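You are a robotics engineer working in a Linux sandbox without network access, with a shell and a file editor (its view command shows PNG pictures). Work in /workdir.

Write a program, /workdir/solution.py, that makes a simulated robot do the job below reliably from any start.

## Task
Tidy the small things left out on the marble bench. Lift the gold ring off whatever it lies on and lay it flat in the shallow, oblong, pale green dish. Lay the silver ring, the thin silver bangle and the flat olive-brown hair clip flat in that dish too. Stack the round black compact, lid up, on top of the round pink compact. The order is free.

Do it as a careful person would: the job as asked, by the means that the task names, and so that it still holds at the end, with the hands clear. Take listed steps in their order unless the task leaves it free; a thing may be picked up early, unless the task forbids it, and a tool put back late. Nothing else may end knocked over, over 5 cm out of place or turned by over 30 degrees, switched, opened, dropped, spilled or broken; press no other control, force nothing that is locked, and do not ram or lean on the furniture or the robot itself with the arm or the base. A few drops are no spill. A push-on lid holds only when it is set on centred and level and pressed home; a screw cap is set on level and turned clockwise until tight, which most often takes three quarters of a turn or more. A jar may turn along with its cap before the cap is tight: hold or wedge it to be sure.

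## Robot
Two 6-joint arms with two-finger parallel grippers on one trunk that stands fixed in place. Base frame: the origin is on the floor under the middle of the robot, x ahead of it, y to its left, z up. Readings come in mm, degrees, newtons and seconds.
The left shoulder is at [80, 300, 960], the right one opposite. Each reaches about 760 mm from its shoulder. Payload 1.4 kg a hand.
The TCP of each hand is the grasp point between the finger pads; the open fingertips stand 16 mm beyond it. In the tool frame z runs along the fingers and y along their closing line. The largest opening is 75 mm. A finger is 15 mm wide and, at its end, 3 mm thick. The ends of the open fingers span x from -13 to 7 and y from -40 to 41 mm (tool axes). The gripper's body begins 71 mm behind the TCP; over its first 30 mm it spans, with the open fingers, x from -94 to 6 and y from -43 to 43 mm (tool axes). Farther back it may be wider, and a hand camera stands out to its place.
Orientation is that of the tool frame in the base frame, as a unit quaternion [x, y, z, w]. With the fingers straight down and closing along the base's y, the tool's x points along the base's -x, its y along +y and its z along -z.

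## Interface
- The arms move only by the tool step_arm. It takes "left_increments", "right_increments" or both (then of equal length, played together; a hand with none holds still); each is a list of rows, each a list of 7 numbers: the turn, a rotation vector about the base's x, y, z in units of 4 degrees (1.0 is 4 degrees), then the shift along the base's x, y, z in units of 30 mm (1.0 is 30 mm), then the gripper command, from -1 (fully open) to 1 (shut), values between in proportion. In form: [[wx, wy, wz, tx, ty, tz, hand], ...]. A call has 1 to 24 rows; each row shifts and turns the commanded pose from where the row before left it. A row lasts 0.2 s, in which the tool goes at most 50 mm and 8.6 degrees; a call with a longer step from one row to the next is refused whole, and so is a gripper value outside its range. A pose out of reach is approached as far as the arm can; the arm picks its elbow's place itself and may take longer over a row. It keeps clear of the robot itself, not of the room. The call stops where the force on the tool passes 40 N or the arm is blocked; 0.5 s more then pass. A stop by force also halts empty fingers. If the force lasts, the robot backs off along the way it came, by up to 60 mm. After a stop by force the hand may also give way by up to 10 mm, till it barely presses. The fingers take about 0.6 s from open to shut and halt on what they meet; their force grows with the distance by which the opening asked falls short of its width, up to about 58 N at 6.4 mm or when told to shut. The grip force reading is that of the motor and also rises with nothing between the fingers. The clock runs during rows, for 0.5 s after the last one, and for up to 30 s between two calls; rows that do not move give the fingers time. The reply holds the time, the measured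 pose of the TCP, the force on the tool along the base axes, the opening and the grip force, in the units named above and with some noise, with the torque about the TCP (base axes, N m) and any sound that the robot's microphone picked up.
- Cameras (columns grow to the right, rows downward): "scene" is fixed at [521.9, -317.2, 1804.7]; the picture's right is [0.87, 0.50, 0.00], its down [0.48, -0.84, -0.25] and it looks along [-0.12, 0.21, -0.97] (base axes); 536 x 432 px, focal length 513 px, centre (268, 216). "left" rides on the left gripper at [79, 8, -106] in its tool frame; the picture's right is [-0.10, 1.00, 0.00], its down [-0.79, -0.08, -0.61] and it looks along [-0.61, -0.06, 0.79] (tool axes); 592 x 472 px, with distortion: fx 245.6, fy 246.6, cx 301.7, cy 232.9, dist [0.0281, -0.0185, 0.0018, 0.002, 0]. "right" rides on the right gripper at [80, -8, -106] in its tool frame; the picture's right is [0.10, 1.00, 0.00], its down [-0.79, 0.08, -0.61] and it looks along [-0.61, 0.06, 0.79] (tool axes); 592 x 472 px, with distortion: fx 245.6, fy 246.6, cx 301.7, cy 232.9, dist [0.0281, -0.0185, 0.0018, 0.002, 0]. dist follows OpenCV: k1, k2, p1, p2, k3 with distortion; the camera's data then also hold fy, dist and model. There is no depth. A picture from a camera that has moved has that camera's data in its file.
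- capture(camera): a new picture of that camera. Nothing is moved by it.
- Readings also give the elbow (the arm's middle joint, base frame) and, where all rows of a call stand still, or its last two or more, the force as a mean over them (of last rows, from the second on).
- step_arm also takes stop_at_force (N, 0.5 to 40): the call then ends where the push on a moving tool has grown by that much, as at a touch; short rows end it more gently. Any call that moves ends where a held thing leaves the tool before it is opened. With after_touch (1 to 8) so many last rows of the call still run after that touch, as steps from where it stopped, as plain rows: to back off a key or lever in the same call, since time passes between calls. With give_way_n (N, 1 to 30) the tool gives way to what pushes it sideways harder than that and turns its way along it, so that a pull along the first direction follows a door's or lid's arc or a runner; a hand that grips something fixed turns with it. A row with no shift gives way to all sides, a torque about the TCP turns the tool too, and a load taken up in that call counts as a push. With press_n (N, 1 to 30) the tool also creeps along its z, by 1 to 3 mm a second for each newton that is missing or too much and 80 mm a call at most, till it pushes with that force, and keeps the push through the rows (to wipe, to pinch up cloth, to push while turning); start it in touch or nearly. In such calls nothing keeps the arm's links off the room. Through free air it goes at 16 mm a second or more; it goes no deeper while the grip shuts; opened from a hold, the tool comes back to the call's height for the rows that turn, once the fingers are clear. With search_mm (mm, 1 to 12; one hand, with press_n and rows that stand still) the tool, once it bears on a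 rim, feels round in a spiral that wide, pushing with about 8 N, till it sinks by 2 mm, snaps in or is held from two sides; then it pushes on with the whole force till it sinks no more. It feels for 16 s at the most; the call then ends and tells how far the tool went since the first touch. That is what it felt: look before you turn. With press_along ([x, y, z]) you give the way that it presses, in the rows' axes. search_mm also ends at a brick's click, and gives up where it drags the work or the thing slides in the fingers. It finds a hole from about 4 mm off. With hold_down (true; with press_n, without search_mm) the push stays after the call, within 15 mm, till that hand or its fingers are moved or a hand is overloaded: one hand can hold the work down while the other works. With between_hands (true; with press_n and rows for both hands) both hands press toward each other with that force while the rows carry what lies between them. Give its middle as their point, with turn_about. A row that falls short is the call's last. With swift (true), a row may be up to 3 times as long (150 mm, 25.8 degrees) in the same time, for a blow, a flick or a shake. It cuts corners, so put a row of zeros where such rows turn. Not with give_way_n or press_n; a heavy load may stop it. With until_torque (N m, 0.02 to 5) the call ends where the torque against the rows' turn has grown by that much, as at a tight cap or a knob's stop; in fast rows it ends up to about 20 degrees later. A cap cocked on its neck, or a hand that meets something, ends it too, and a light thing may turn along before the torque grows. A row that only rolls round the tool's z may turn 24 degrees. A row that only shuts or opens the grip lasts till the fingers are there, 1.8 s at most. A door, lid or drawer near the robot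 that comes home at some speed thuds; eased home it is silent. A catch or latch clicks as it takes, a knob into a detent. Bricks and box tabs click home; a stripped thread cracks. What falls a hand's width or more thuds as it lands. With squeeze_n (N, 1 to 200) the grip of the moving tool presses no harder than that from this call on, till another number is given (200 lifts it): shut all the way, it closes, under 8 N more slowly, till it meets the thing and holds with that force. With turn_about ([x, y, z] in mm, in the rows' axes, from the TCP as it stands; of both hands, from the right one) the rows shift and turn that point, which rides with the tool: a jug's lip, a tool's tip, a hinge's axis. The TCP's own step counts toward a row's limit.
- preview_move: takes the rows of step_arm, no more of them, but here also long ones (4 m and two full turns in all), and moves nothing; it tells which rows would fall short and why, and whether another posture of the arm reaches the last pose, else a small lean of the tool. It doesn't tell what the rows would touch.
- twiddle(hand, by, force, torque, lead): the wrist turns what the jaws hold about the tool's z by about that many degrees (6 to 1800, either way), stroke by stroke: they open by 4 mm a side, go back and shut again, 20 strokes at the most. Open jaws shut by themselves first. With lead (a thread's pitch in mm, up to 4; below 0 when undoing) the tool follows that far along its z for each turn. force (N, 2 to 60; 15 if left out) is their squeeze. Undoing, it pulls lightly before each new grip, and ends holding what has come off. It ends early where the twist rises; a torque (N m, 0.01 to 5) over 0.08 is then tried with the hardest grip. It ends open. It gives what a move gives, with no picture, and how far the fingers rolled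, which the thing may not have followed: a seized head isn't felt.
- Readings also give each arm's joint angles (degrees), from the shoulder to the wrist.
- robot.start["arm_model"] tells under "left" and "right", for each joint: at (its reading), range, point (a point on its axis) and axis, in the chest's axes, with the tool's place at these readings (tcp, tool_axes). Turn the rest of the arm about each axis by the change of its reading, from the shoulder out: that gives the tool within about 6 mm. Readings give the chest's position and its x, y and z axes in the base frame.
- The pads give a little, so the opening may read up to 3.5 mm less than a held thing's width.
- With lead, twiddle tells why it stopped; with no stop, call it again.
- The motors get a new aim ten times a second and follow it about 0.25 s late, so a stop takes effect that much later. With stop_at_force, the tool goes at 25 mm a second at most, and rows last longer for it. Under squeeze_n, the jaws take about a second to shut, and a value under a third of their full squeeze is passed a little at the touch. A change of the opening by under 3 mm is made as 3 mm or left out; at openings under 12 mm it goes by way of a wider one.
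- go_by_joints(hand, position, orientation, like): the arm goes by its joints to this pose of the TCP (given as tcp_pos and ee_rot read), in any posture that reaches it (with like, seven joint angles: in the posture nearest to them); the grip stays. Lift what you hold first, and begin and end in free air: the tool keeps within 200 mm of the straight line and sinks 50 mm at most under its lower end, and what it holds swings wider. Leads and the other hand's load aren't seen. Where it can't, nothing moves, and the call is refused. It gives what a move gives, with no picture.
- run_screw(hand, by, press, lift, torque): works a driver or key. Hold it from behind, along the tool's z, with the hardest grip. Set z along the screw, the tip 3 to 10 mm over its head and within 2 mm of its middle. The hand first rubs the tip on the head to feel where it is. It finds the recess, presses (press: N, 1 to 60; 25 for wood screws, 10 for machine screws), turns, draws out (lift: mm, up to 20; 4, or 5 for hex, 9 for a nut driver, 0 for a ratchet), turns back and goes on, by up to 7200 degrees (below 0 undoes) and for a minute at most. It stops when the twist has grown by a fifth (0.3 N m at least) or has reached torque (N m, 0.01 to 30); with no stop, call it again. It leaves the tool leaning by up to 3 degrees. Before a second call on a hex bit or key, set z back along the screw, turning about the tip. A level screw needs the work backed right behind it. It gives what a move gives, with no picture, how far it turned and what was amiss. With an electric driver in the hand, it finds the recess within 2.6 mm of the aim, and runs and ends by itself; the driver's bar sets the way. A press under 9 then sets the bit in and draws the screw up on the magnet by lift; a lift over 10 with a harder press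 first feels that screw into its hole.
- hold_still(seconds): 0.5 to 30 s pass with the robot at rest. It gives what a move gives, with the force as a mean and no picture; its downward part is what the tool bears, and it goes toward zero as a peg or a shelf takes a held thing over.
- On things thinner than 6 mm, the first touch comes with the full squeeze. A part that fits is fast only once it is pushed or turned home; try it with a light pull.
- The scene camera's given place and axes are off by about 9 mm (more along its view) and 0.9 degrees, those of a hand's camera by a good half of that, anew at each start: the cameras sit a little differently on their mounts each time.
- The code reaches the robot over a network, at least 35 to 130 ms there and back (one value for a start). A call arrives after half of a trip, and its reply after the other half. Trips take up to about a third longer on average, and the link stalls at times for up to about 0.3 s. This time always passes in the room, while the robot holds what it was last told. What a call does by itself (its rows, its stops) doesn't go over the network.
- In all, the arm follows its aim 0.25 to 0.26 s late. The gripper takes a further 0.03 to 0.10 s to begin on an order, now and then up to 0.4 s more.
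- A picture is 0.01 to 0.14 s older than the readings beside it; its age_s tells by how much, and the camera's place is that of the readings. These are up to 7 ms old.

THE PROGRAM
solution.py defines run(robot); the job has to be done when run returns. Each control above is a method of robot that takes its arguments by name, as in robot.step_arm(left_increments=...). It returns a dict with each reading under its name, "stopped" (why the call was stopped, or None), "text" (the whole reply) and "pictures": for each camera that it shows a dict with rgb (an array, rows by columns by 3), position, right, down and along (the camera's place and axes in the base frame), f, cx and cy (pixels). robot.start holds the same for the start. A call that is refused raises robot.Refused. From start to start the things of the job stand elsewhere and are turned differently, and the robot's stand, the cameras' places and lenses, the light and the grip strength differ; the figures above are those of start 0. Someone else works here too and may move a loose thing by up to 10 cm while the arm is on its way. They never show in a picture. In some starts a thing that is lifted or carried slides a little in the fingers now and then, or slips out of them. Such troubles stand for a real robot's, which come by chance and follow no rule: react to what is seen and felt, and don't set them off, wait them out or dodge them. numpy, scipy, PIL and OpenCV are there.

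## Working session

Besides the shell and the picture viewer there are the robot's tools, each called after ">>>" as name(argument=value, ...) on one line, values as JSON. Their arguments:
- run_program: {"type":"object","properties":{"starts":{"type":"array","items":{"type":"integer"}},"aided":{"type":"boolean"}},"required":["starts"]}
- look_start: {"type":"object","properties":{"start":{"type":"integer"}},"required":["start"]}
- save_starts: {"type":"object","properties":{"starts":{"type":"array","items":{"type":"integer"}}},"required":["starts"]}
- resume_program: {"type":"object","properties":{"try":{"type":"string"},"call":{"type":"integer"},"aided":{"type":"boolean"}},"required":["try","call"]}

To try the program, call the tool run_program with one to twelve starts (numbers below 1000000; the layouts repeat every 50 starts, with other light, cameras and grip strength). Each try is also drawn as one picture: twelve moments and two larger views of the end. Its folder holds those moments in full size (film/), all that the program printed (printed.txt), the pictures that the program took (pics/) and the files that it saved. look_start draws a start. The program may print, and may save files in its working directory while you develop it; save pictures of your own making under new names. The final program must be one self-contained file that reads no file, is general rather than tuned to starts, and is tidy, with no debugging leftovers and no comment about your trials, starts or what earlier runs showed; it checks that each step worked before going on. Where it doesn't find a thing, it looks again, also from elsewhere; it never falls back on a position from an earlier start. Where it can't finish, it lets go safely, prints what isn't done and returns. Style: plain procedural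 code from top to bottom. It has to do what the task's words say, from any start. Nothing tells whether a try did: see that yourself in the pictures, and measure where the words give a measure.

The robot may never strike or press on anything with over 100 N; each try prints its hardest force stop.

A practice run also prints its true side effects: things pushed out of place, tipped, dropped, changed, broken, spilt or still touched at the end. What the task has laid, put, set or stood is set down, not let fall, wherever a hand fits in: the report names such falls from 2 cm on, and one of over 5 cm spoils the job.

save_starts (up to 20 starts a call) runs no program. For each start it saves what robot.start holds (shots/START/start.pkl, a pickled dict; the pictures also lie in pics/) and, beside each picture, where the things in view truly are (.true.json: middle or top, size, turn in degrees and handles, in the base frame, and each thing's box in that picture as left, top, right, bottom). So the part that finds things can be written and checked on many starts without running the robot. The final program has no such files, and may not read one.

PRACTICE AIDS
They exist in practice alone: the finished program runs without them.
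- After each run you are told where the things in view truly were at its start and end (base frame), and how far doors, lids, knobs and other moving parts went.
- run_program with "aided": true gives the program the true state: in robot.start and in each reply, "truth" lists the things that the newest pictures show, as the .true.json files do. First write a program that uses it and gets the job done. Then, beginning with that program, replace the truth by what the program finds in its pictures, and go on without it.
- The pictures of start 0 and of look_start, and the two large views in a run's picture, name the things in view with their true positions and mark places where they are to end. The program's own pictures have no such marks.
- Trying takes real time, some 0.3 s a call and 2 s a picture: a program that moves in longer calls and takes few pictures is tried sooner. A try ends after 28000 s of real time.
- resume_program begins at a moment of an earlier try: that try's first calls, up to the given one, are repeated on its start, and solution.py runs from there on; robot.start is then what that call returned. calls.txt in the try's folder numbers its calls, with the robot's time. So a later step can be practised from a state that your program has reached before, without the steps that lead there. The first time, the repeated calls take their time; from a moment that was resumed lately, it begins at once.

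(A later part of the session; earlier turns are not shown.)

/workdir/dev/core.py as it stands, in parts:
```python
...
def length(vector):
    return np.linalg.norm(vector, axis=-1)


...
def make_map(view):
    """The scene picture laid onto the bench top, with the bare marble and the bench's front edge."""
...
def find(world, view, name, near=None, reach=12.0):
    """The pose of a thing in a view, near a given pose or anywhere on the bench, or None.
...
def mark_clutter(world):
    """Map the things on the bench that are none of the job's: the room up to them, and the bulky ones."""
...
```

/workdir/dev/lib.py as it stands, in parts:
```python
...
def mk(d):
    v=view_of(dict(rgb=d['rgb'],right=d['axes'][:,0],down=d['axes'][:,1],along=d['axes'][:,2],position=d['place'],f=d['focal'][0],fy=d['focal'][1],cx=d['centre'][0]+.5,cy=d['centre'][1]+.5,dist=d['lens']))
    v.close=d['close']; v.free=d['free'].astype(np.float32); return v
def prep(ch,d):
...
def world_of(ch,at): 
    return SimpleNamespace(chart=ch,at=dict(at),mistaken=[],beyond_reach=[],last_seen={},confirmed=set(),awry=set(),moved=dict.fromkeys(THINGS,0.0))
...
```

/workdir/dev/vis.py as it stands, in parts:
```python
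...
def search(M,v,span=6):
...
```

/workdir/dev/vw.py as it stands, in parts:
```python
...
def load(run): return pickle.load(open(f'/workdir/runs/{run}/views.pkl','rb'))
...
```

```bash
cd /workdir && cat dev/build.py dev/tail.py dev/ev.sh dev/vw.py dev/chk.py; ls runs | tail -50 | tr '\n' ' '
```

```text
import sys
s=open('/workdir/dev/core.py').read()
if len(sys.argv)>1: s+=open('/workdir/dev/tail.py').read()
if len(sys.argv)>2: s+=open('/workdir/dev/drop.py').read()+'_DROP=%r\n'%sys.argv[2].split(',')
open('/workdir/solution.py','w').write(s); compile(s,'solution.py','exec')


# ================= dev tracing =================
import pickle as _pk, time as _tm, traceback as _tb
_out=None; _views=[]; _W=[None]; _calls=[]; _truth=[None]; _n=[0]
def _f(x):
    if isinstance(x,np.ndarray): return '['+' '.join('%.1f'%v for v in x.ravel()[:3])+(' %.0fd'%np.degrees(x[3])+('' if is_flat(x) else ' RISE %.2f,%.2f ROLL %.0f'%(x[4],x[5],np.degrees(x[6]))) if x.shape==(7,) else '')+']'
    if isinstance(x,(float,np.floating)): return '%.2f'%x
    if isinstance(x,tuple): return '('+','.join(_f(v) for v in x)+')'
    return str(x)
def _log(*a):
    print('%5.1f c%d'%(_W[0].read.get('t',0) if _W[0] else 0,_n[0]),*[_f(x) for x in a],file=_out,flush=True)
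def _wrap(name,after):
    fn=globals()[name]
    def g(*a,**k):
        if a and hasattr(a[0],'robot'): _W[0]=a[0]
        t=_tm.process_time(); r=fn(*a,**k); after(r,_tm.process_time()-t,*a,**k); return r
    globals()[name]=g
_fit=[0]
def _a_fine(r,t,*a): _fit[0]=r[0]
def _keep(v,tag):
    d={k:x for k,x in vars(v).items() if k in('place','axes','focal','centre','lens','close')}
    d.update(tag=tag,call=_n[0],rgb=_last[0],free=v.free.astype(np.uint8),at=dict(_W[0].at),truth=_truth[0],finds=[]); v.dev=d; v.no=len(_views); _views.append(d)
def _a_look(v,t,w,arm):
    _keep(v,arm.name); tips,ax=as_true(arm,*read_pose(w.read,arm.name)); v.dev.update(tips=tips,tool=ax,width=w.read[arm.name+'_gripper_width'])
    _log('look',v.no,arm.name[0],'fit',_fit[0],'n',len(arm.sightings),'tips',tips,'roll %.1f'%np.degrees(ax[2,1]),'scale %.3f'%arm.errors[-1],'cpu',t)
def _a_find(r,t,w,v,name,near=None,reach=12):
    if not hasattr(v,'dev'): _keep(v,'scene')
    if name in('pink','dish') and 'black' in w.at: v=without(v,'black',w.at['black'])
    v.dev['finds'].append((name,near,r))
    sc=(float(edge_scores(v,name,r[None],1.8)[0]),float(likeness(v,name,r)),float(stands_free(w,v,name,r))) if r is not None else ''
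    _log('  find',name,'v%d'%v.no,r,sc,'ALL' if near is None else ('d '+_f((r-near)[:2]) if r is not None else 'near '+_f(near)))
def _a_plan(m,t,w,name):
    if m and m.drag is not None: return _log('PLAN',name,m.arm.name,'DRAG cost',m.cost,'lean %.0f'%np.degrees(m.lean),'pick %.0f'%np.degrees(m.pick_heading),m.drag,_tr(name))
    _log('PLAN',name,*((m.arm.name,'cost',m.cost,'lean %.0f'%np.degrees(m.lean),'w',m.width,'in',m.inset,'pick %.0f'%np.degrees(m.pick_heading),'place',m.place,'h %.0f'%np.degrees(m.place_heading),'RELAY' if m.relay_to else '','TOPPLE %.1f'%m.topple if m.topple else '','cpu',t) if m else ('NONE',)))
def _a_steer(r,t,w,arm,tips,axes,*a):
    r=tips-hand_now(w,arm)[0]
    _log('    go z %.1f'%(tips[2]-BENCH),'elb %.0f'%w.read[arm.name+'_joint angles'][3],'miss fwd %.1f side %.1f up %.1f'%(-dot(r,np.cross(UP,axes[:,1])),dot(r,axes[:,1]),r[2]),'F',w.read[arm.name+'_force'])
class _Robot:
    def __init__(s,r): s.r=r; s.start=r.start; s.Refused=r.Refused
    def __getattr__(s,n):
        def f(**k):
            r=getattr(s.r,n)(**k); _n[0]+=1
            if n=='capture': _last[0]=r['pictures'][k['camera']]['rgb']
            if r.get('truth'): _truth[0]=[t for t in r['truth'] if t['name'] in('gold ring','silver ring','bangle','hair clip','powder compact','jewellery dish')]
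            _calls.append((n,k,{a:b for a,b in r.items() if a not in('pictures','truth')},_truth[0]))
            if r.get('stopped') or 'out of reach' in r['text']: _log('!!',r.get('stopped'),[l[:150] for l in r['text'].split('\n') if 'reach' in l])
            for l in r['text'].split('\n'):
                if 'sound' in l or 'heard' in l: _log('!!',l)
            return r
        return f
_last=[None]
_wrap('fine_match',_a_fine); _wrap('look',_a_look); _wrap('find',_a_find); _wrap('plan',_a_plan); _wrap('go',_a_steer)
_wrap('measure_fingertips',lambda r,t,arm,*a:_log('tips',arm.name,None if r is None else r+arm.camera_place))
_wrap('touch_down',lambda r,t,w,arm,tips,axes,feel:_log('  touch',r,'miss fwd %.1f side %.1f'%(-dot(tips-hand_now(w,arm)[0],np.cross(UP,axes[:,1])),dot(tips-hand_now(w,arm)[0],axes[:,1])),w.read[arm.name+'_force']))
_wrap('set_opening',lambda r,t,w,arm,o,**k:_log('  opening',float(o),'->',w.read[arm.name+'_gripper_width'],w.read[arm.name+'_gripper_force']))
_wrap('pick_up',lambda r,t,w,m:_log('PICK',m.name,r,w.read[m.arm.name+'_gripper_width'],'z',hand_now(w,m.arm)[0][2]-BENCH))
_wrap('deliver',lambda r,t,w,m:_log('PUT',m.name,r))
_wrap('approach',lambda r,t,w,m:r or _log('APPROACH failed',m.name))
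_wrap('seek',lambda r,t,w,n:_log('SEEK',n,w.at.get(n)))
_wrap('inspect',lambda r,t,w:_log('INSPECT done:',[n for n in JOBS if is_done(w,n)],'missing',missing(w)))
_wrap('survey',lambda r,t,w:_log('SURVEY done:',[n for n in JOBS if is_done(w,n)],'missing',[n for n in THINGS if n not in w.at],'cpu',t))
def _tr(name):
    T=_truth[0]
    if not T: return ''
    key=dict(gold='gold ring',silver='silver ring',clip='hair clip',bangle='bangle',black='powder compact')[name]
    return ' '.join('T%s y%.0f tilt%s'%([int(v) for v in t['centre']],t['yaw'],t.get('tilt')) for t in T if t['name']==key and 'centre' in t)
_wrap('pick_up',lambda r,t,w,m:_log('     ',_tr(m.name)))
_wrap('carry',lambda r,t,w,m,*a:_log('  carry',r,'w',w.read[m.arm.name+'_gripper_width'],_tr(m.name)))
_wrap('deliver',lambda r,t,w,m:_log('     ',_tr(m.name)))
_run=run
def run(robot):
    global _out
    _out=open('trace.txt','w'); _views.clear(); _calls.clear(); _n[0]=0; _W[0]=None
    try: _run(_Robot(robot))
    except Exception: _out.write(_tb.format_exc()); print(_tb.format_exc()[-600:])
    w=_W[0]
    _pk.dump(dict(views=_views,calls=_calls,start={k:v for k,v in robot.start.items() if k!='pictures'},at=w and w.at,edge=w and w.chart and w.chart.edge,
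                  arms=w and {h:{k:v for k,v in vars(a).items() if k!="open_views"} for h,a in w.arms.items()}),open('views.pkl','wb'))
    _out.close()
#!/bin/bash
# events of a run: dev/ev.sh RUN
grep -E 'PLAN|PICK \w+ False|PUT \w+ False|SEEK|APPROACH|!! [^s]|!! stop|INSPECT|Trace|Error|line [0-9]' runs/$1/trace.txt | sed -E 's/^ *[0-9.]+ //; s/cpu [0-9.]+//; s/ +/ /g; s/([0-9]{2})\.[0-9]+/\1/g; s/ in 0.00//; s/the held thing left.*/slip/; s/stopped in row//' | cut -c1-130
# view dev pictures: python3 dev/vw.py RUN out.png v1 v2 ... [-r raw] [-s scale]
import sys,pickle; sys.path.insert(0,'/workdir/dev')
from core import *; from mont import mont
def load(run): return pickle.load(open(f'/workdir/runs/{run}/views.pkl','rb'))
def draw(d,raw=False,s=1,crop=None):
    v=SimpleNamespace(**d); im=cv2.resize(d['rgb'][:,:,::-1].copy(),None,fx=s,fy=s,interpolation=cv2.INTER_CUBIC)
    if not raw:
        cs,_=cv2.findContours(cv2.resize(d['free'],None,fx=s,fy=s),cv2.RETR_LIST,cv2.CHAIN_APPROX_NONE); cv2.drawContours(im,cs,-1,(255,128,0),1)
        def o(n,p,c):
            for q in project(v,silhouette(v,n,p[None])[0][0]):
                if np.abs(q).max()<900: cv2.circle(im,tuple(((q+.5)*s).astype(int).tolist()),1,c,-1)
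        for n,p in d['at'].items(): o(n,p,(0,255,255))
        for n,near,r in d['finds']:
            if r is not None: o(n,r,(0,0,255))
    if crop: im=im[int(crop[1]*s):int(crop[3]*s),int(crop[0]*s):int(crop[2]*s)].copy()
    return im
if __name__=='__main__':
    a=sys.argv[1:]; raw='-r' in a; a=[x for x in a if x!='-r']; s=1; crop=None; cols=3
    if '-s' in a: i=a.index('-s'); s=float(a[i+1]); del a[i:i+2]
    if '-n' in a: i=a.index('-n'); cols=int(a[i+1]); del a[i:i+2]
    if '-c' in a: i=a.index('-c'); crop=eval(a[i+1]); del a[i:i+2]
    D=load(a[0]); ims=[]
    for k in a[2:]:
        if ':' in k: r,k=k.split(':'); D=load(r)
        im=draw(D['views'][int(k)],raw,s,crop); cv2.putText(im,k,(4,16),0,.6,(0,255,0),2); ims.append(im)
    cv2.imwrite(a[1],mont(ims,min(cols,len(ims))))
# end-state margins and anomalies of aided dev runs: chk.py RUNNO
from lib import *; import re,os
for p in sorted(glob.glob(f'/workdir/runs/{sys.argv[1]}_start*'),key=lambda p:int(p.split('start')[1])):
    run=os.path.basename(p); D=load(run); last={}; comp=[]
    for n,k,r,T in D['calls']:
        for t in T or []:
            if 'centre' in t and t['name']!='powder compact': last[t['name']]=t
        c=[t for t in T or [] if t['name']=='powder compact']
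        if len(c)==2: comp=c
    tr=open(p+'/trace.txt').read(); s=run[4:]
    if last:
        P=lambda t:np.array([*t['centre'],np.radians(t['yaw']),0,0,0]); K=dict(bangle='bangle',clip='hair clip',silver='silver ring',gold='gold ring')
        w=SimpleNamespace(at={'dish':P(last['jewellery dish']),**{a:P(last[b]) for a,b in K.items()}})
        s+=' '+' '.join('%s %.0f/%.0f%s'%(a[0],room_in_dish(w,a,w.at[a][None])[0],room_from(w,w.at,a,w.at[a][None])[0],'' if last[b]['tilt']%178<3 and last[b]['centre'][2]<859.5 else ' TILT%d z%d'%(last[b]['tilt'],last[b]['centre'][2])) for a,b in K.items())
        s+=' stack %.1f dz %.0f'%(length((P(comp[0])-P(comp[1]))[:2]),abs(P(comp[0])[2]-P(comp[1])[2]))
    fits=[float(x) for x in re.findall(r' fit (\S+)',tr)]; F=max(length(np.array(r[h+'_force'])) for n,k,r,T in D['calls'] if n=='step_arm' for h in('left','right'))
    s+=' | fit %.2f F %.0f'%(min(fits),F)
    ev=[re.sub(r'\s+',' ',l[6:])[:34] for l in tr.split('\n') if re.search(r'!!|SEEK|False$|PICK \w+ False|failed|NONE|Error|RELAY',l)]
    print(s,*[e.replace('stopped in row','stop') for e in ev if 'SEEK' not in e or 'None' in e],sep=' ; ')
029_start27 029_start28 029_start29 029_start30 029_start31 030_start26 031_start26 032_start26 032_start70 032_start71 032_start72 032_start73 032_start74 032_start75 032_start76 032_start77 032_start78 032_start79 032_start80 033_start10030 033_start1020 033_start11004 033_start2021 033_start3022 033_start4023 033_start5024 033_start6025 033_start7027 033_start8028 033_start81 033_start9029 034_start32 034_start33 034_start34 034_start35 034_start36 034_start37 034_start38 034_start39 034_start40 035_start41 035_start42 035_start43 035_start44 035_start45 035_start46 035_start47 035_start48 035_start49 036_start43 
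```

```bash
cd /workdir && cmp dev/core.py bak/final.py && python3 dev/build.py dev
```

```text
(no output)
```

>>> run_program(starts=[41,43], aided=true)

```text
start 41: the program ran to its end; ended at 292 s after 173 calls; force stops 0; side effects: none; picture: runs/037_start41/film.png
truly, at the start (base frame, mm): gold ring middle [450.0, 30.0, 871.0], turned -90.0 degrees; jewellery dish top [565.0, -30.0, 854.0], turned -90.0 degrees; silver ring middle [483.0, -149.0, 853.0], turned -75.0 degrees; bangle middle [571.0, -288.0, 854.0], turned -174.0 degrees; hair clip middle [481.0, 215.0, 854.0], turned -70.0 degrees; powder compact middle [558.0, 107.0, 855.0], turned -9.0 degrees; powder compact middle [450.0, 30.0, 855.0], turned -90.0 degrees; compact lid middle [450.0, 30.0, 865.0], turned to -0.0 degrees (shut 0.0, open 115.0); hair clip jaw middle [482.0, 212.0, 857.0], turned to -0.0 degrees (shut 0.0, open 28.0); compact lid middle [558.0, 107.0, 865.0], turned to -0.0 degrees (shut 0.0, open 115.0); jewellery dish middle [565.0, -30.0, 858.0], turned -90.0 degrees
truly, at the end (base frame, mm): gold ring middle [547.0, -9.0, 857.0], turned -134.0 degrees; jewellery dish top [565.0, -30.0, 854.0], turned -90.0 degrees; silver ring middle [570.0, -57.0, 857.0], turned -70.0 degrees; bangle middle [566.0, -56.0, 858.0], turned -131.0 degrees; hair clip middle [558.0, 15.0, 858.0], turned 0.0 degrees; powder compact middle [450.0, 27.0, 873.0], turned -23.0 degrees; powder compact middle [451.0, 27.0, 855.0], turned -91.0 degrees; Sunday lid middle [497.0, 596.0, 876.0], turned to -0.0 degrees (shut 0.0, open 120.0); Saturday lid middle [497.0, 631.0, 876.0], turned to -0.0 degrees (shut 0.0, open 120.0); Friday lid middle [497.0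, 665.0, 876.0], turned to -0.0 degrees (shut 0.0, open 120.0); weekly pill organiser middle [500.0, 700.0, 862.0], turned -90.0 degrees
truly, parts that move: compact lid turns from 0 (shut) to 115 (open) degrees: -0 at the start, -0 to -0 on the way, -0 at the end; hair clip jaw turns from 0 (shut) to 28 (open) degrees: -0 at the start, -0 to -0 on the way, -0 at the end; compact lid turns from 0 (shut) to 115 (open) degrees: -0 at the start, -0 to -0 on the way, -0 at the end; Sunday lid turns from 0 (shut) to 120 (open) degrees: -0 at the start, -0 to -0 on the way, -0 at the end; Saturday lid turns from 0 (shut) to 120 (open) degrees: -0 at the start, -0 to -0 on the way, -0 at the end; Friday lid turns from 0 (shut) to 120 (open) degrees: -0 at the start, -0 to -0 on the way, -0 at the end; hand wash bottle pump slides from 0 (shut) to 12 (open) mm: -0 at the start, -0 to -0 on the way, -0 at the end; compact lid turns from 0 (shut) to 115 (open) degrees: -0 at the start, -0 to -0 on the way, -0 at the end
All five things are in their places.

start 43: the program ran to its end; ended at 316 s after 197 calls; force stops 0; side effects: none; picture: runs/037_start43/film.png
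truly, at the start (base frame, mm): gold ring middle [550.0, 30.0, 871.0], turned -90.0 degrees; jewellery dish top [665.0, -30.0, 854.0], turned -90.0 degrees; silver ring middle [540.0, -40.0, 853.0], turned -164.0 degrees; bangle middle [589.0, -243.0, 854.0], turned -13.0 degrees; hair clip middle [630.0, 252.0, 854.0], turned -44.0 degrees; powder compact middle [532.0, 165.0, 855.0], turned -159.0 degrees; powder compact middle [550.0, 30.0, 855.0], turned -90.0 degrees; compact lid middle [532.0, 165.0, 865.0], turned to -0.0 degrees (shut 0.0, open 115.0); compact lid middle [550.0, 30.0, 865.0], turned to -0.0 degrees (shut 0.0, open 115.0); jewellery dish middle [665.0, -30.0, 858.0], turned -90.0 degrees; hair clip jaw middle [632.0, 250.0, 857.0], turned to -0.0 degrees (shut 0.0, open 28.0); sponge middle [820.0, -260.0, 866.0]
truly, at the end (base frame, mm): gold ring middle [639.0, -6.0, 857.0], turned -95.0 degrees; jewellery dish top [665.0, -30.0, 854.0], turned -90.0 degrees; silver ring middle [659.0, -44.0, 857.0], turned -168.0 degrees; bangle middle [664.0, -51.0, 858.0], turned 4.0 degrees; hair clip middle [661.0, 10.0, 858.0], turned -19.0 degrees; powder compact middle [550.0, 28.0, 873.0], turned -172.0 degrees; powder compact middle [550.0, 30.0, 855.0], turned -90.0 degrees
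truly, parts that move: compact lid turns from 0 (shut) to 115 (open) degrees: -0 at the start, -0 to -0 on the way, -0 at the end; compact lid turns from 0 (shut) to 115 (open) degrees: -0 at the start, -0 to -0 on the way, -0 at the end; hair clip jaw turns from 0 (shut) to 28 (open) degrees: -0 at the start, -0 to -0 on the way, -0 at the end; compact lid turns from 0 (shut) to 115 (open) degrees: -0 at the start, -0 to -0 on the way, -0 at the end; Sunday lid turns from 0 (shut) to 120 (open) degrees: -0 at the start, -0 to -0 on the way, -0 at the end; Saturday lid turns from 0 (shut) to 120 (open) degrees: -0 at the start, -0 to -0 on the way, -0 at the end; hand wash bottle pump slides from 0 (shut) to 12 (open) mm: -0 at the start, -0 to -0 on the way, -0 at the end; electric toothbrush button slides from 0 (shut) to 2 (open) mm: -0 at the start, -0 to -0 on the way, -0 at the end
All five things are in their places.
```

```bash
cd /workdir && cp bak/final.py solution.py && for s in 43 41; do echo == $s; awk '/PLAN gold/{p=1} /PLAN black/{p=0} p' runs/037_start$s/trace.txt | cut -c1-150; grep -E ' tips (left|right)' runs/037_start$s/trace.txt; done
```

```text
== 43
190.7 c110 PLAN gold right cost 53.03 lean 52 w 22 in 0.00 pick 32 place [654.7 -22.3 854.0 43d] h 43   cpu 0.59
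193.9 c111     go z 88.0 elb 83 miss fwd 1.6 side 1.8 up -2.7 F [5.5, 2.3, 1.4]
195.0 c113 look 17 r fit 0.90 n 11 tips [545.9 4.3 939.4] roll -0.1 scale 0.018 cpu 0.13
195.0 c113   find gold v17 [561.9 15.6 868.0 0d] (1.00,1.00,1.00) d [1.7 0.4]
197.2 c114     go z 39.0 elb 84 miss fwd -0.5 side -1.8 up -2.3 F [-0.7, 0.1, 0.9]
198.3 c116 look 18 r fit 0.86 n 12 tips [560.5 16.5 891.1] roll 0.0 scale 0.019 cpu 0.07
198.3 c116   find gold v18 [563.7 17.2 868.0 0d] (1.00,1.00,1.00) d [1.8 1.7]
200.0 c117     go z 34.0 elb 83 miss fwd 1.1 side 0.3 up 1.3 F [-3.8, -3.1, 1.4]
201.6 c118     go z 24.6 elb 84 miss fwd -0.9 side -0.1 up -2.8 F [-0.2, -0.3, 1.6]
203.0 c119     go z 22.3 elb 84 miss fwd -0.5 side 0.5 up 1.7 F [-0.4, 0.1, 1.0]
204.4 c120     go z 17.1 elb 85 miss fwd -1.9 side -0.4 up -3.4 F [-0.4, 0.3, 2.1]
205.2 c121   touch 2.88 miss fwd -1.9 side -0.3 [1.4, 1.5, 2.3]
207.7 c122   opening 0.00 -> 0.00 1.80
208.7 c123   opening 35.00 -> 35.00 0.20
210.7 c124     go z 52.0 elb 82 miss fwd 4.0 side 0.9 up 6.5 F [-0.8, -0.3, -2.5]
212.1 c125     go z 70.0 elb 78 miss fwd -0.4 side 0.6 up -1.6 F [-0.6, 0.5, -2.0]
212.1 c125 PICK gold False 35.00 z 71.59
212.1 c125       T[545, 28, 871] y-89 tilt0
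214.5 c126     go z 125.0 elb 51 miss fwd 52.4 side 0.2 up -2.0 F [-4.2, -4.2, -3.2]
215.6 c128 look 19 r fit 0.91 n 13 tips [488.9 -28.0 976.1] roll -0.1 scale 0.023 cpu 0.17
215.6 c128 tips right [3.1 2.4 15.3]
215.6 c128   find gold v19 [555.4 12.2 868.0 0d] (1.00,1.00,1.00) ALL
215.6 c128   find pink v19 [560.1 14.4 850.0 0d] (0.93,1.00,1.00) d [0.3 -0.3]
215.6 c128 SEEK gold [555.4 12.2 868.0 0d]
215.6 c128 PLAN gold right cost 53.34 lean 52 w 22 in 0.00 pick 47 place [654.7 -22.3 854.0 43d] h 43   cpu 0.58
219.4 c129     go z 88.0 elb 82 miss fwd -1.3 side 0.0 up -0.0 F [-2.8, -1.8, -0.2]
220.5 c131 look 20 r fit 0.88 n 14 tips [542.8 5.1 938.2] roll 0.1 scale 0.018 cpu 0.13
220.5 c131   find gold v20 [556.6 12.8 868.0 0d] (1.00,1.00,1.00) d [1.1 0.6]
222.7 c132     go z 39.0 elb 84 miss fwd 0.9 side -1.3 up -2.7 F [-1.8, -0.3, 2.0]
223.8 c134 look 21 r fit 0.84 n 15 tips [554.1 11.9 891.6] roll 0.2 scale 0.018 cpu 0.08
223.8 c134   find gold v21 [557.7 14.8 868.0 0d] (1.00,1.00,1.00) d [1.1 2.0]
225.6 c135     go z 34.0 elb 84 miss fwd 2.4 side -0.0 up 1.5 F [-6.2, -4.4, 1.2]
227.1 c136     go z 24.5 elb 84 miss fwd -2.7 side -0.6 up -2.2 F [-2.2, -0.3, 1.5]
228.5 c137     go z 21.9 elb 85 miss fwd 0.8 side 0.2 up 0.8 F [-1.8, -0.3, 1.3]
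229.9 c138     go z 17.6 elb 85 miss fwd -0.9 side -0.1 up -3.1 F [0.8, 0.3, 1.5]
231.3 c139     go z 17.2 elb 85 miss fwd -1.4 side 0.5 up -3.4 F [-3.9, -2.6, 1.4]
232.1 c140   touch 2.86 miss fwd -0.6 side 1.1 [-4.9, -2.2, 0.5]
234.1 c141   opening 0.00 -> 20.10 16.70
235.7 c142     go z 36.9 elb 82 miss fwd 2.7 side -0.2 up 4.6 F [1.5, 1.2, -2.5]
235.7 c142 PICK gold True 20.10 z 32.24
235.7 c142       T[545, 24, 881] y-90 tilt1
236.7 c143     go z 36.9 elb 82 miss fwd -0.2 side -0.5 up 1.6 F [0.6, -0.8, -1.9]
239.4 c144     go z 36.9 elb 51 miss fwd -1.4 side 0.6 up -7.0 F [-9.1, -3.9, -0.8]
239.4 c144   carry True w 20.10 T[641, -6, 894] y-95 tilt0
240.5 c146 look 22 r fit 0.90 n 16 tips [656.5 -21.6 894.2] roll -0.1 scale 0.019 cpu 0.07
240.5 c146   find dish v22 [679.0 -45.6 850.0 89d] (0.87,1.00,1.00) d [0.7 4.0]
242.5 c147     go z 32.9 elb 53 miss fwd 1.1 side -0.4 up 0.9 F [2.0, 0.4, 1.3]
244.1 c148     go z 23.0 elb 53 miss fwd 2.0 side -0.7 up 4.9 F [-7.6, -3.1, -0.4]
245.7 c149     go z 11.9 elb 53 miss fwd -2.9 side 1.2 up -2.2 F [6.1, 2.2, 1.1]
247.1 c150     go z 10.1 elb 54 miss fwd -1.5 side 0.0 up -2.0 F [1.1, -0.5, -0.6]
248.4 c151     go z 8.6 elb 55 miss fwd -0.4 side 0.8 up -1.0 F [8.0, 3.2, 0.5]
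249.4 c152     go z 6.9 elb 55 miss fwd -1.4 side 0.2 up -1.7 F [-3.6, -1.9, -0.3]
250.4 c153     go z 6.9 elb 55 miss fwd 0.2 side 0.1 up -1.5 F [-10.0, -4.9, 0.3]
251.3 c154   touch 0.62 miss fwd 1.8 side -1.5 [-14.5, -5.5, -0.3]
252.4 c155   opening 29.10 -> 29.00 0.10
254.6 c156     go z 34.0 elb 51 miss fwd 2.2 side -0.4 up 6.6 F [-1.2, -0.7, -1.1]
256.6 c157     go z 72.4 elb 57 miss fwd -1.5 side 0.6 up -1.2 F [9.0, 3.7, 0.5]
256.6 c157 PUT gold True
256.6 c157       T[639, -6, 857] y-95 tilt0
257.6 c159 look 23 r fit 0.89 n 17 tips [635.2 -28.7 922.9] roll 0.1 scale 0.020 cpu 0.12
257.6 c159   find dish v23 [678.6 -44.4 850.0 89d] (0.89,1.00,1.00) d [-0.4 1.1]
257.6 c159   find gold v23 [651.8 -24.0 854.0 0d] (0.76,1.00,0.95) d [-1.2 -5.6]
 24.6 c11 tips left [5.0 -5.5 12.5]
 43.3 c18 tips right [3.1 2.4 15.3]
215.6 c128 tips right [3.1 2.4 15.3]
307.4 c193 tips left [5.1 -5.6 12.3]
310.6 c196 tips left [5.1 -5.6 12.3]
== 41
191.9 c110 PLAN gold left cost 9.15 lean 43 w 22 in 0.00 pick -36 place [530.7 -7.1 854.0 -78d] h -78   cpu 0.39
193.7 c111     go z 90.0 elb 66 miss fwd 1.4 side 0.7 up 1.2 F [0.8, -0.2, -1.8]
203.8 c113     go z 88.0 elb 109 miss fwd 1.7 side 1.4 up 2.9 F [-5.2, 5.0, -1.8]
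205.0 c115 look 17 l fit 0.80 n 7 tips [417.5 43.2 933.9] roll 0.0 scale 0.007 cpu 0.19
205.0 c115   find gold v17 [433.3 32.6 868.0 0d] (1.00,1.00,1.00) d [0.6 -0.4]
207.4 c116     go z 39.0 elb 110 miss fwd -0.5 side 0.2 up -2.7 F [-2.4, 0.7, 1.8]
208.6 c118 look 18 l fit 0.79 n 8 tips [433.0 32.3 891.4] roll -0.0 scale 0.008 cpu 0.09
208.6 c118   find gold v18 [433.9 32.4 868.0 0d] (1.00,1.00,1.00) d [0.6 -0.1]
210.5 c119     go z 34.0 elb 111 miss fwd -1.4 side -0.2 up -0.8 F [-0.8, 0.8, 2.6]
212.3 c120     go z 25.8 elb 112 miss fwd -0.3 side 0.3 up -0.4 F [-0.4, 0.1, 1.3]
213.8 c121     go z 21.7 elb 113 miss fwd 1.1 side 0.7 up 0.4 F [3.7, -2.5, 1.3]
215.2 c122     go z 17.8 elb 113 miss fwd -1.2 side 0.2 up -2.4 F [-0.5, 0.5, 2.2]
216.7 c123     go z 16.7 elb 113 miss fwd -2.6 side -0.3 up -3.4 F [-1.1, 0.1, 3.3]
217.6 c124   touch 2.41 miss fwd -2.5 side 0.1 [-2.0, 0.9, 0.6]
219.4 c125   opening 0.00 -> 21.30 15.90
221.1 c126     go z 36.4 elb 112 miss fwd 4.7 side -0.8 up 4.4 F [0.2, 0.5, -2.9]
221.1 c126 PICK gold True 20.90 z 32.02
221.1 c126       T[448, 31, 882] y-91 tilt1
222.2 c127     go z 36.4 elb 111 miss fwd -0.5 side 0.2 up -0.1 F [-0.1, -0.3, -3.2]
225.2 c128     go z 36.4 elb 56 miss fwd -0.5 side -0.9 up -3.0 F [-8.1, 2.4, -0.9]
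225.2 c128   carry True w 20.90 T[545, -13, 890] y-133 tilt1
226.3 c130 look 19 l fit 0.71 n 9 tips [529.4 -9.6 889.1] roll -0.0 scale 0.007 cpu 0.10
226.3 c130   find dish v19 [549.4 -26.6 850.0 91d] (0.76,1.00,0.69) d [0.8 1.6]
228.3 c131     go z 32.4 elb 56 miss fwd 0.3 side 0.1 up -2.1 F [-5.2, 1.8, 0.3]
229.9 c132     go z 25.5 elb 58 miss fwd 0.3 side -0.5 up -0.5 F [-0.4, -0.6, 1.3]
231.6 c133     go z 17.0 elb 59 miss fwd -0.9 side -0.3 up 0.5 F [2.5, -0.9, 2.0]
233.1 c134     go z 11.0 elb 59 miss fwd 0.6 side -0.1 up -2.5 F [-0.1, -0.7, 2.2]
234.5 c135     go z 9.6 elb 61 miss fwd 0.4 side 1.1 up 3.2 F [3.1, -1.6, 0.4]
234.5 c135   touch -0.05 miss fwd 0.4 side 1.1 [3.1, -1.6, 0.4]
235.4 c136   opening 30.30 -> 30.00 0.00
237.6 c137     go z 32.7 elb 57 miss fwd 0.2 side 0.7 up 2.4 F [-1.1, 0.7, -2.8]
239.7 c138     go z 75.3 elb 58 miss fwd -0.4 side -2.0 up 3.5 F [3.0, -1.4, -0.6]
239.7 c138 PUT gold True
239.7 c138       T[547, -9, 857] y-134 tilt0
240.8 c140 look 20 l fit 0.71 n 10 tips [514.8 3.4 921.0] roll -0.3 scale 0.006 cpu 0.12
240.8 c140   find dish v20 [548.8 -26.4 850.0 90d] (0.86,1.00,0.87) d [-0.7 0.1]
240.8 c140   find gold v20 [531.6 -4.0 854.0 0d] (1.00,1.00,0.69) d [1.3 1.3]
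 22.3 c9 tips left [0.1 -4.0 16.5]
 40.0 c16 tips right [9.0 -3.0 9.8]
282.7 c169 tips left [0.0 -4.1 16.6]
286.8 c172 tips left [-0.0 -4.1 16.7]
```

```bash
cd /workdir
cat dev/lib.py | head -40; cat > dev/rb.py <<'EOF'
# range change between the two approach pictures, by lean
import re,glob,numpy as np,sys
rows=[]
for p in sorted(glob.glob('/workdir/runs/0[23]*_start*/trace.txt')):
    run=p.split('/')[-2]
    if int(run[:3]) not in (23,27,28,30,32,33,37)+tuple(range(38,99)): continue
    L=open(p).read().split('\n'); cur=None
    for l in L:
        m=re.search(r'PLAN (\w+) (\w+) cost (\S+) lean (\d+) w (\S+) in (\S+) pick (-?\d+)',l)
        if m: cur=dict(run=run,name=m[1],lean=int(m[4]),h=np.radians(int(m[7])),d=[],touch=None,fwd=None); continue
        if 'PLAN' in l: cur=None
        if cur is None: continue
        m=re.search(r'find (\w+) v(\d+) \[(\S+) (\S+) (\S+) .* d \[(\S+) (\S+)\]',l)
        if m and m[1]==cur['name']:
            d=np.array([float(m[6]),float(m[7])]); u=np.array([np.cos(cur['h']),np.sin(cur['h'])])
            cur['d'].append((d@u,d@[-u[1],u[0]])); cur['z']=float(m[5])
        m=re.search(r'touch (\S+) miss fwd (\S+) side (\S+)',l)
        if m: cur['touch'],cur['fwd']=float(m[1]),float(m[2])
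        m=re.search(r'opening 0.00 -> (\S+)',l)
        if m: cur['w']=float(m[1])
        m=re.search(r'PICK (\w+) (True|False)',l)
        if m:
            cur['ok']=m[2]=='True'
            if len(cur['d'])==2: rows.append(cur)
            cur=None
if __name__=='__main__':
    for name in ('gold','silver','clip','bangle','black'):
        print(name)
        for lo,hi in ((0,28),(29,37),(38,43),(44,47),(48,52)):
            R=[r for r in rows if r['name']==name and lo<=r['lean']<=hi]
            if not R: continue
            f=lambda v:'%5.1f±%.1f'%(np.mean(v),np.std(v))
            print('  lean %d-%d n %3d miss %d'%(lo,hi,len(R),sum(not r['ok'] for r in R)),'d1',f([r['d'][0][0] for r in R]),'d2',f([r['d'][1][0] for r in R]),'side2',f([r['d'][1][1] for r in R]),
              'touch',f([r['touch'] or 0 for r in R]),'fwd',f([r['fwd'] or 0 for r in R]),'w',f([r.get('w',0) for r in R if r['ok']]))
    for r in rows:
        if not r['ok']: print(r['run'],r['name'],r['lean'],np.round(r['d'],1).tolist(),r['touch'],r['fwd'],r.get('w'))
EOF
python3 dev/rb.py
```

```text
import sys,json,glob; sys.path.insert(0,'/workdir/dev')
from vw import *
import core
def mk(d):
    v=view_of(dict(rgb=d['rgb'],right=d['axes'][:,0],down=d['axes'][:,1],along=d['axes'][:,2],position=d['place'],f=d['focal'][0],fy=d['focal'][1],cx=d['centre'][0]+.5,cy=d['centre'][1]+.5,dist=d['lens']))
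    v.close=d['close']; v.free=d['free'].astype(np.float32); return v
def prep(ch,d):
    view=mk(d)
    if not view.close:
        balance(view, ch.points[ch.bare > 0][::9]); return view
    points,_,bare=map_window(ch,view,3); balance(view,points[bare>0])
    view.light = blur(view.tones[..., 0], 0.7)
    marble = colours(np.dstack([view.light, blur(view.tones[..., 1:], 1.5)]))["marble"].astype(np.uint8)
    view.bare = cv2.erode(cv2.morphologyEx(marble, cv2.MORPH_CLOSE, disc(1)), disc(4)) * view.free
    return view
def jsons(run): return [json.load(open(f)) for f in sorted(glob.glob(f'/workdir/runs/{run}/pics/*.json')) if 'true' not in f and '/000_' not in f]
def crop(d,pose,name,half,s=4,line=False):
    v=SimpleNamespace(**d); c=project(v,np.array(pose[:3])+[0,0,3]); M=np.array([[s,0,half*s-c[0]*s],[0,s,half*s-c[1]*s]],float)
    im=cv2.warpAffine(d['rgb'][:,:,::-1].copy(),M,(int(2*half*s),int(2*half*s)),flags=cv2.INTER_CUBIC)
    if line:
        for q in project(v,silhouette(v,name,np.array(pose)[None])[0][0]): cv2.circle(im,tuple((M@[*q,1]).round().astype(int).tolist()),1,(0,0,255),-1)
    return im
def world_of(ch,at): 
    return SimpleNamespace(chart=ch,at=dict(at),mistaken=[],beyond_reach=[],last_seen={},confirmed=set(),awry=set(),moved=dict.fromkeys(THINGS,0.0))
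def dataset(pat='*',close=None):
    for f in sorted(glob.glob(f'/workdir/v/ds/{pat}.pkl')):
        P=pickle.load(open(f,'rb')); ch=make_map(mk({**P['scene'],'free':np.ones_like(P['scene']['free'])}))
        first={}
        for d in P['views']: d['true']={k:np.r_[p,0,0,0][:7] for k,p in d['true'].items()}
        for d in P['views']: first={**d['true'],**first}
        mark_clutter(world_of(ch,first))
        for d in P['views']:
            if close is None or d['close']==close: yield world_of(ch,d['true']),d
def thumb(d,p,n,top,bot,size=180):
    half=max(12,1.5*THINGS[n]['half'][0]*d['focal'][0]/length(d['place']-p[:3])+4)
    im=cv2.resize(crop(d,p,n,half,size/2/half,False),(size,size))
    cv2.putText(im,top,(2,12),0,.42,(0,255,255)); cv2.putText(im,bot,(2,size-6),0,.45,(0,255,255)); return im
def sheet(ims,N=40,cols=10,path='/workdir/v/a.png'):
    if len(ims)>N: ims=[ims[i] for i in np.linspace(0,len(ims)-1,N).astype(int)]
    if ims: cv2.imwrite(path,mont(ims,min(cols,len(ims))))
gold
  lean 0-28 n  11 miss 7 d1   0.6±0.4 d2  -0.1±0.3 side2  -0.1±0.5 touch   6.7±3.1 fwd  -0.5±1.4 w  21.1±0.1
  lean 29-37 n  17 miss 1 d1   0.3±0.3 d2  -0.1±0.3 side2   0.1±0.4 touch   2.3±0.7 fwd  -1.9±0.9 w  21.0±0.2
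  lean 38-43 n  35 miss 0 d1   0.4±0.4 d2   0.2±0.4 side2   0.1±0.3 touch   2.1±0.7 fwd  -1.9±1.0 w  20.9±0.3
  lean 44-47 n   2 miss 0 d1   0.0±0.0 d2  -0.0±0.1 side2  -0.1±0.2 touch   1.5±0.7 fwd  -1.6±0.5 w  20.8±0.3
  lean 48-52 n   7 miss 1 d1   0.7±0.8 d2   0.4±1.3 side2   0.2±0.3 touch   2.0±0.9 fwd  -1.5±0.9 w  20.6±0.3
silver
  lean 0-28 n  22 miss 7 d1   0.1±0.3 d2  -0.0±0.2 side2  -0.1±0.2 touch   4.9±3.2 fwd   0.2±0.7 w  21.6±0.4
  lean 29-37 n  31 miss 0 d1  -0.2±0.7 d2   0.1±0.3 side2  -0.1±0.2 touch   2.4±0.4 fwd  -0.2±0.5 w  21.7±0.4
  lean 38-43 n  10 miss 0 d1  -0.0±0.2 d2   0.3±0.5 side2  -0.2±0.2 touch   2.3±0.7 fwd   0.1±0.5 w  21.9±0.4
  lean 44-47 n   1 miss 0 d1  -0.2±0.0 d2  -1.8±0.0 side2  -0.0±0.0 touch   1.7±0.0 fwd  -1.0±0.0 w  22.1±0.0
  lean 48-52 n   5 miss 0 d1  -0.1±0.3 d2   0.4±0.4 side2  -0.4±0.4 touch   1.3±0.5 fwd  -0.2±0.5 w  21.9±0.1
clip
  lean 0-28 n   3 miss 0 d1   0.2±0.3 d2  -0.1±0.6 side2   0.1±0.1 touch   2.8±0.3 fwd  -0.0±0.7 w  10.2±3.1
  lean 29-37 n  12 miss 2 d1   0.2±1.1 d2  -0.5±0.6 side2  -0.1±0.4 touch   5.2±6.9 fwd   0.4±1.7 w  12.2±0.1
  lean 38-43 n  50 miss 0 d1  -0.2±0.7 d2  -0.2±0.8 side2   0.0±0.4 touch   1.9±0.6 fwd  -0.3±0.7 w  15.0±11.3
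  lean 48-52 n   8 miss 0 d1   0.4±0.7 d2  -0.2±0.5 side2  -0.1±0.4 touch   1.9±0.6 fwd  -0.5±0.7 w  12.1±0.2
bangle
  lean 0-28 n   9 miss 0 d1  -0.3±0.7 d2  -0.4±1.0 side2   0.4±0.5 touch   2.6±0.6 fwd  -0.1±0.6 w  63.9±1.2
  lean 29-37 n  34 miss 1 d1  -0.9±0.7 d2   0.1±0.5 side2   0.0±0.5 touch   2.6±1.3 fwd  -0.2±0.7 w  63.6±1.1
  lean 38-43 n  14 miss 0 d1  -1.0±1.2 d2  -0.4±0.8 side2  -0.2±0.5 touch   2.1±0.7 fwd  -0.3±0.8 w  64.5±0.9
  lean 44-47 n   2 miss 0 d1  -0.2±0.1 d2  -0.5±0.1 side2  -0.8±0.1 touch   1.1±0.3 fwd  -0.9±0.0 w  62.0±0.1
  lean 48-52 n   6 miss 0 d1  -0.6±0.4 d2  -0.4±0.9 side2   0.1±0.9 touch   2.2±0.5 fwd  -1.2±0.7 w  63.8±1.0
black
  lean 0-28 n  53 miss 0 d1  -0.2±0.6 d2   0.2±0.9 side2  -0.0±0.7 touch   0.0±0.0 fwd   0.0±0.0 w  68.6±0.5
  lean 29-37 n  13 miss 0 d1  -0.1±0.5 d2   0.3±0.3 side2   0.1±0.2 touch   0.0±0.0 fwd   0.0±0.0 w  68.6±0.3
  lean 38-43 n   5 miss 0 d1  -0.1±0.3 d2   0.5±0.1 side2  -0.0±0.1 touch   0.0±0.0 fwd   0.0±0.0 w  68.4±0.4
023_start106 gold 33 [[1.0, -0.3], [0.1, -0.1]] 3.84 -0.8 None
030_start26 bangle 33 [[-1.7, 2.9], [0.1, 0.7]] 7.48 -0.7 None
030_start26 clip 33 [[0.8, -0.1], [-1.0, 0.4]] 21.09 5.4 None
030_start26 clip 33 [[-0.7, -0.4], [-0.4, -0.5]] 20.0 2.3 0.0
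030_start26 silver 28 [[-0.5, 0.4], [0.1, -0.1]] 9.65 -0.3 None
030_start26 silver 28 [[0.4, 0.1], [-0.3, -0.3]] 9.29 0.2 0.0
030_start26 silver 28 [[0.2, 0.2], [-0.3, -0.2]] 9.59 1.5 0.0
030_start26 silver 28 [[0.3, -2.0], [0.0, -0.1]] 8.59 -1.4 0.0
030_start26 silver 28 [[-0.3, 0.6], [0.0, 0.0]] 9.7 0.7 0.0
030_start26 silver 28 [[1.2, -1.5], [0.1, -0.4]] 10.18 0.9 0.0
030_start26 silver 28 [[-0.1, 0.4], [0.4, -0.4]] 9.91 0.3 0.0
030_start26 gold 28 [[-0.1, 1.3], [0.2, -0.3]] 9.42 -1.5 None
030_start26 gold 28 [[0.9, 0.4], [-0.3, -0.8]] 8.83 -0.9 0.2
030_start26 gold 28 [[1.2, 0.6], [-0.3, 0.5]] 8.94 -1.9 0.8
030_start26 gold 28 [[0.9, -0.3], [0.1, -1.1]] 8.9 2.0 0.0
030_start26 gold 28 [[0.9, 1.1], [0.1, 0.3]] 9.15 1.9 0.0
030_start26 gold 28 [[0.7, -0.2], [0.4, -0.7]] 8.66 -0.2 0.0
030_start26 gold 28 [[1.0, 0.3], [0.1, 0.2]] 9.26 -0.9 0.0
037_start43 gold 52 [[1.7, -0.6], [2.4, 0.5]] 2.88 -1.9 0.0
```

```bash
cd /workdir && python3 dev/vw.py 037_start43 /tmp/a.png 17 18 21 -s 4 -c "(215,15,385,215)" -n 3 && cd dev && python3 - <<'EOF'
from lib import *
D=load('037_start43')
ch=make_map(mk({**D['views'][0],'free':np.ones_like(D['views'][0]['free'])}))
for k in (17,18,19,20,21):
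    d=D['views'][k]; v=prep(ch,d); w=world_of(ch,d['at']); mark_clutter(w)
    g=[r for n,near,r in d['finds'] if n=='gold'][0]
    p=find(w,v,'pink',w.at['pink'],8.0)
    off=g[:3]-v.place
    print(k,'cam',np.round(v.place,1),'range %.1f height %.1f'%(length(off[:2]),-off[2]),'gold',np.round(g[:2],1),'pink known',np.round(w.at['pink'][:2],1),'pink seen',None if p is None else np.round(p[:2],1),'tips',np.round(d['tips'],1))
EOF
```

```text
17 cam [428.3 -81.  955.5] range 164.8 height 87.5 gold [561.9  15.6] pink known [559.8  14.8] pink seen [559.9  14.6] tips [545.9   4.3 939.4]
18 cam [443.  -68.8 905.4] range 148.2 height 37.4 gold [563.7  17.2] pink known [559.8  14.8] pink seen [560.2  15. ] tips [560.5  16.5 891.1]
19 cam [ 386.4 -104.4 1048.7] range 205.3 height 180.7 gold [555.4  12.2] pink known [559.8  14.8] pink seen [560.1  14.4] tips [488.9 -28.  976.1]
20 cam [ 451.5 -107.7  954.3] range 159.8 height 86.3 gold [556.6  12.8] pink known [560.1  14.4] pink seen [560.1  13.9] tips [542.8   5.1 938.2]
21 cam [ 463.1 -101.   906.2] range 149.5 height 38.2 gold [557.7  14.8] pink known [560.1  14.4] pink seen [559.8  14.2] tips [554.1  11.9 891.6]
```

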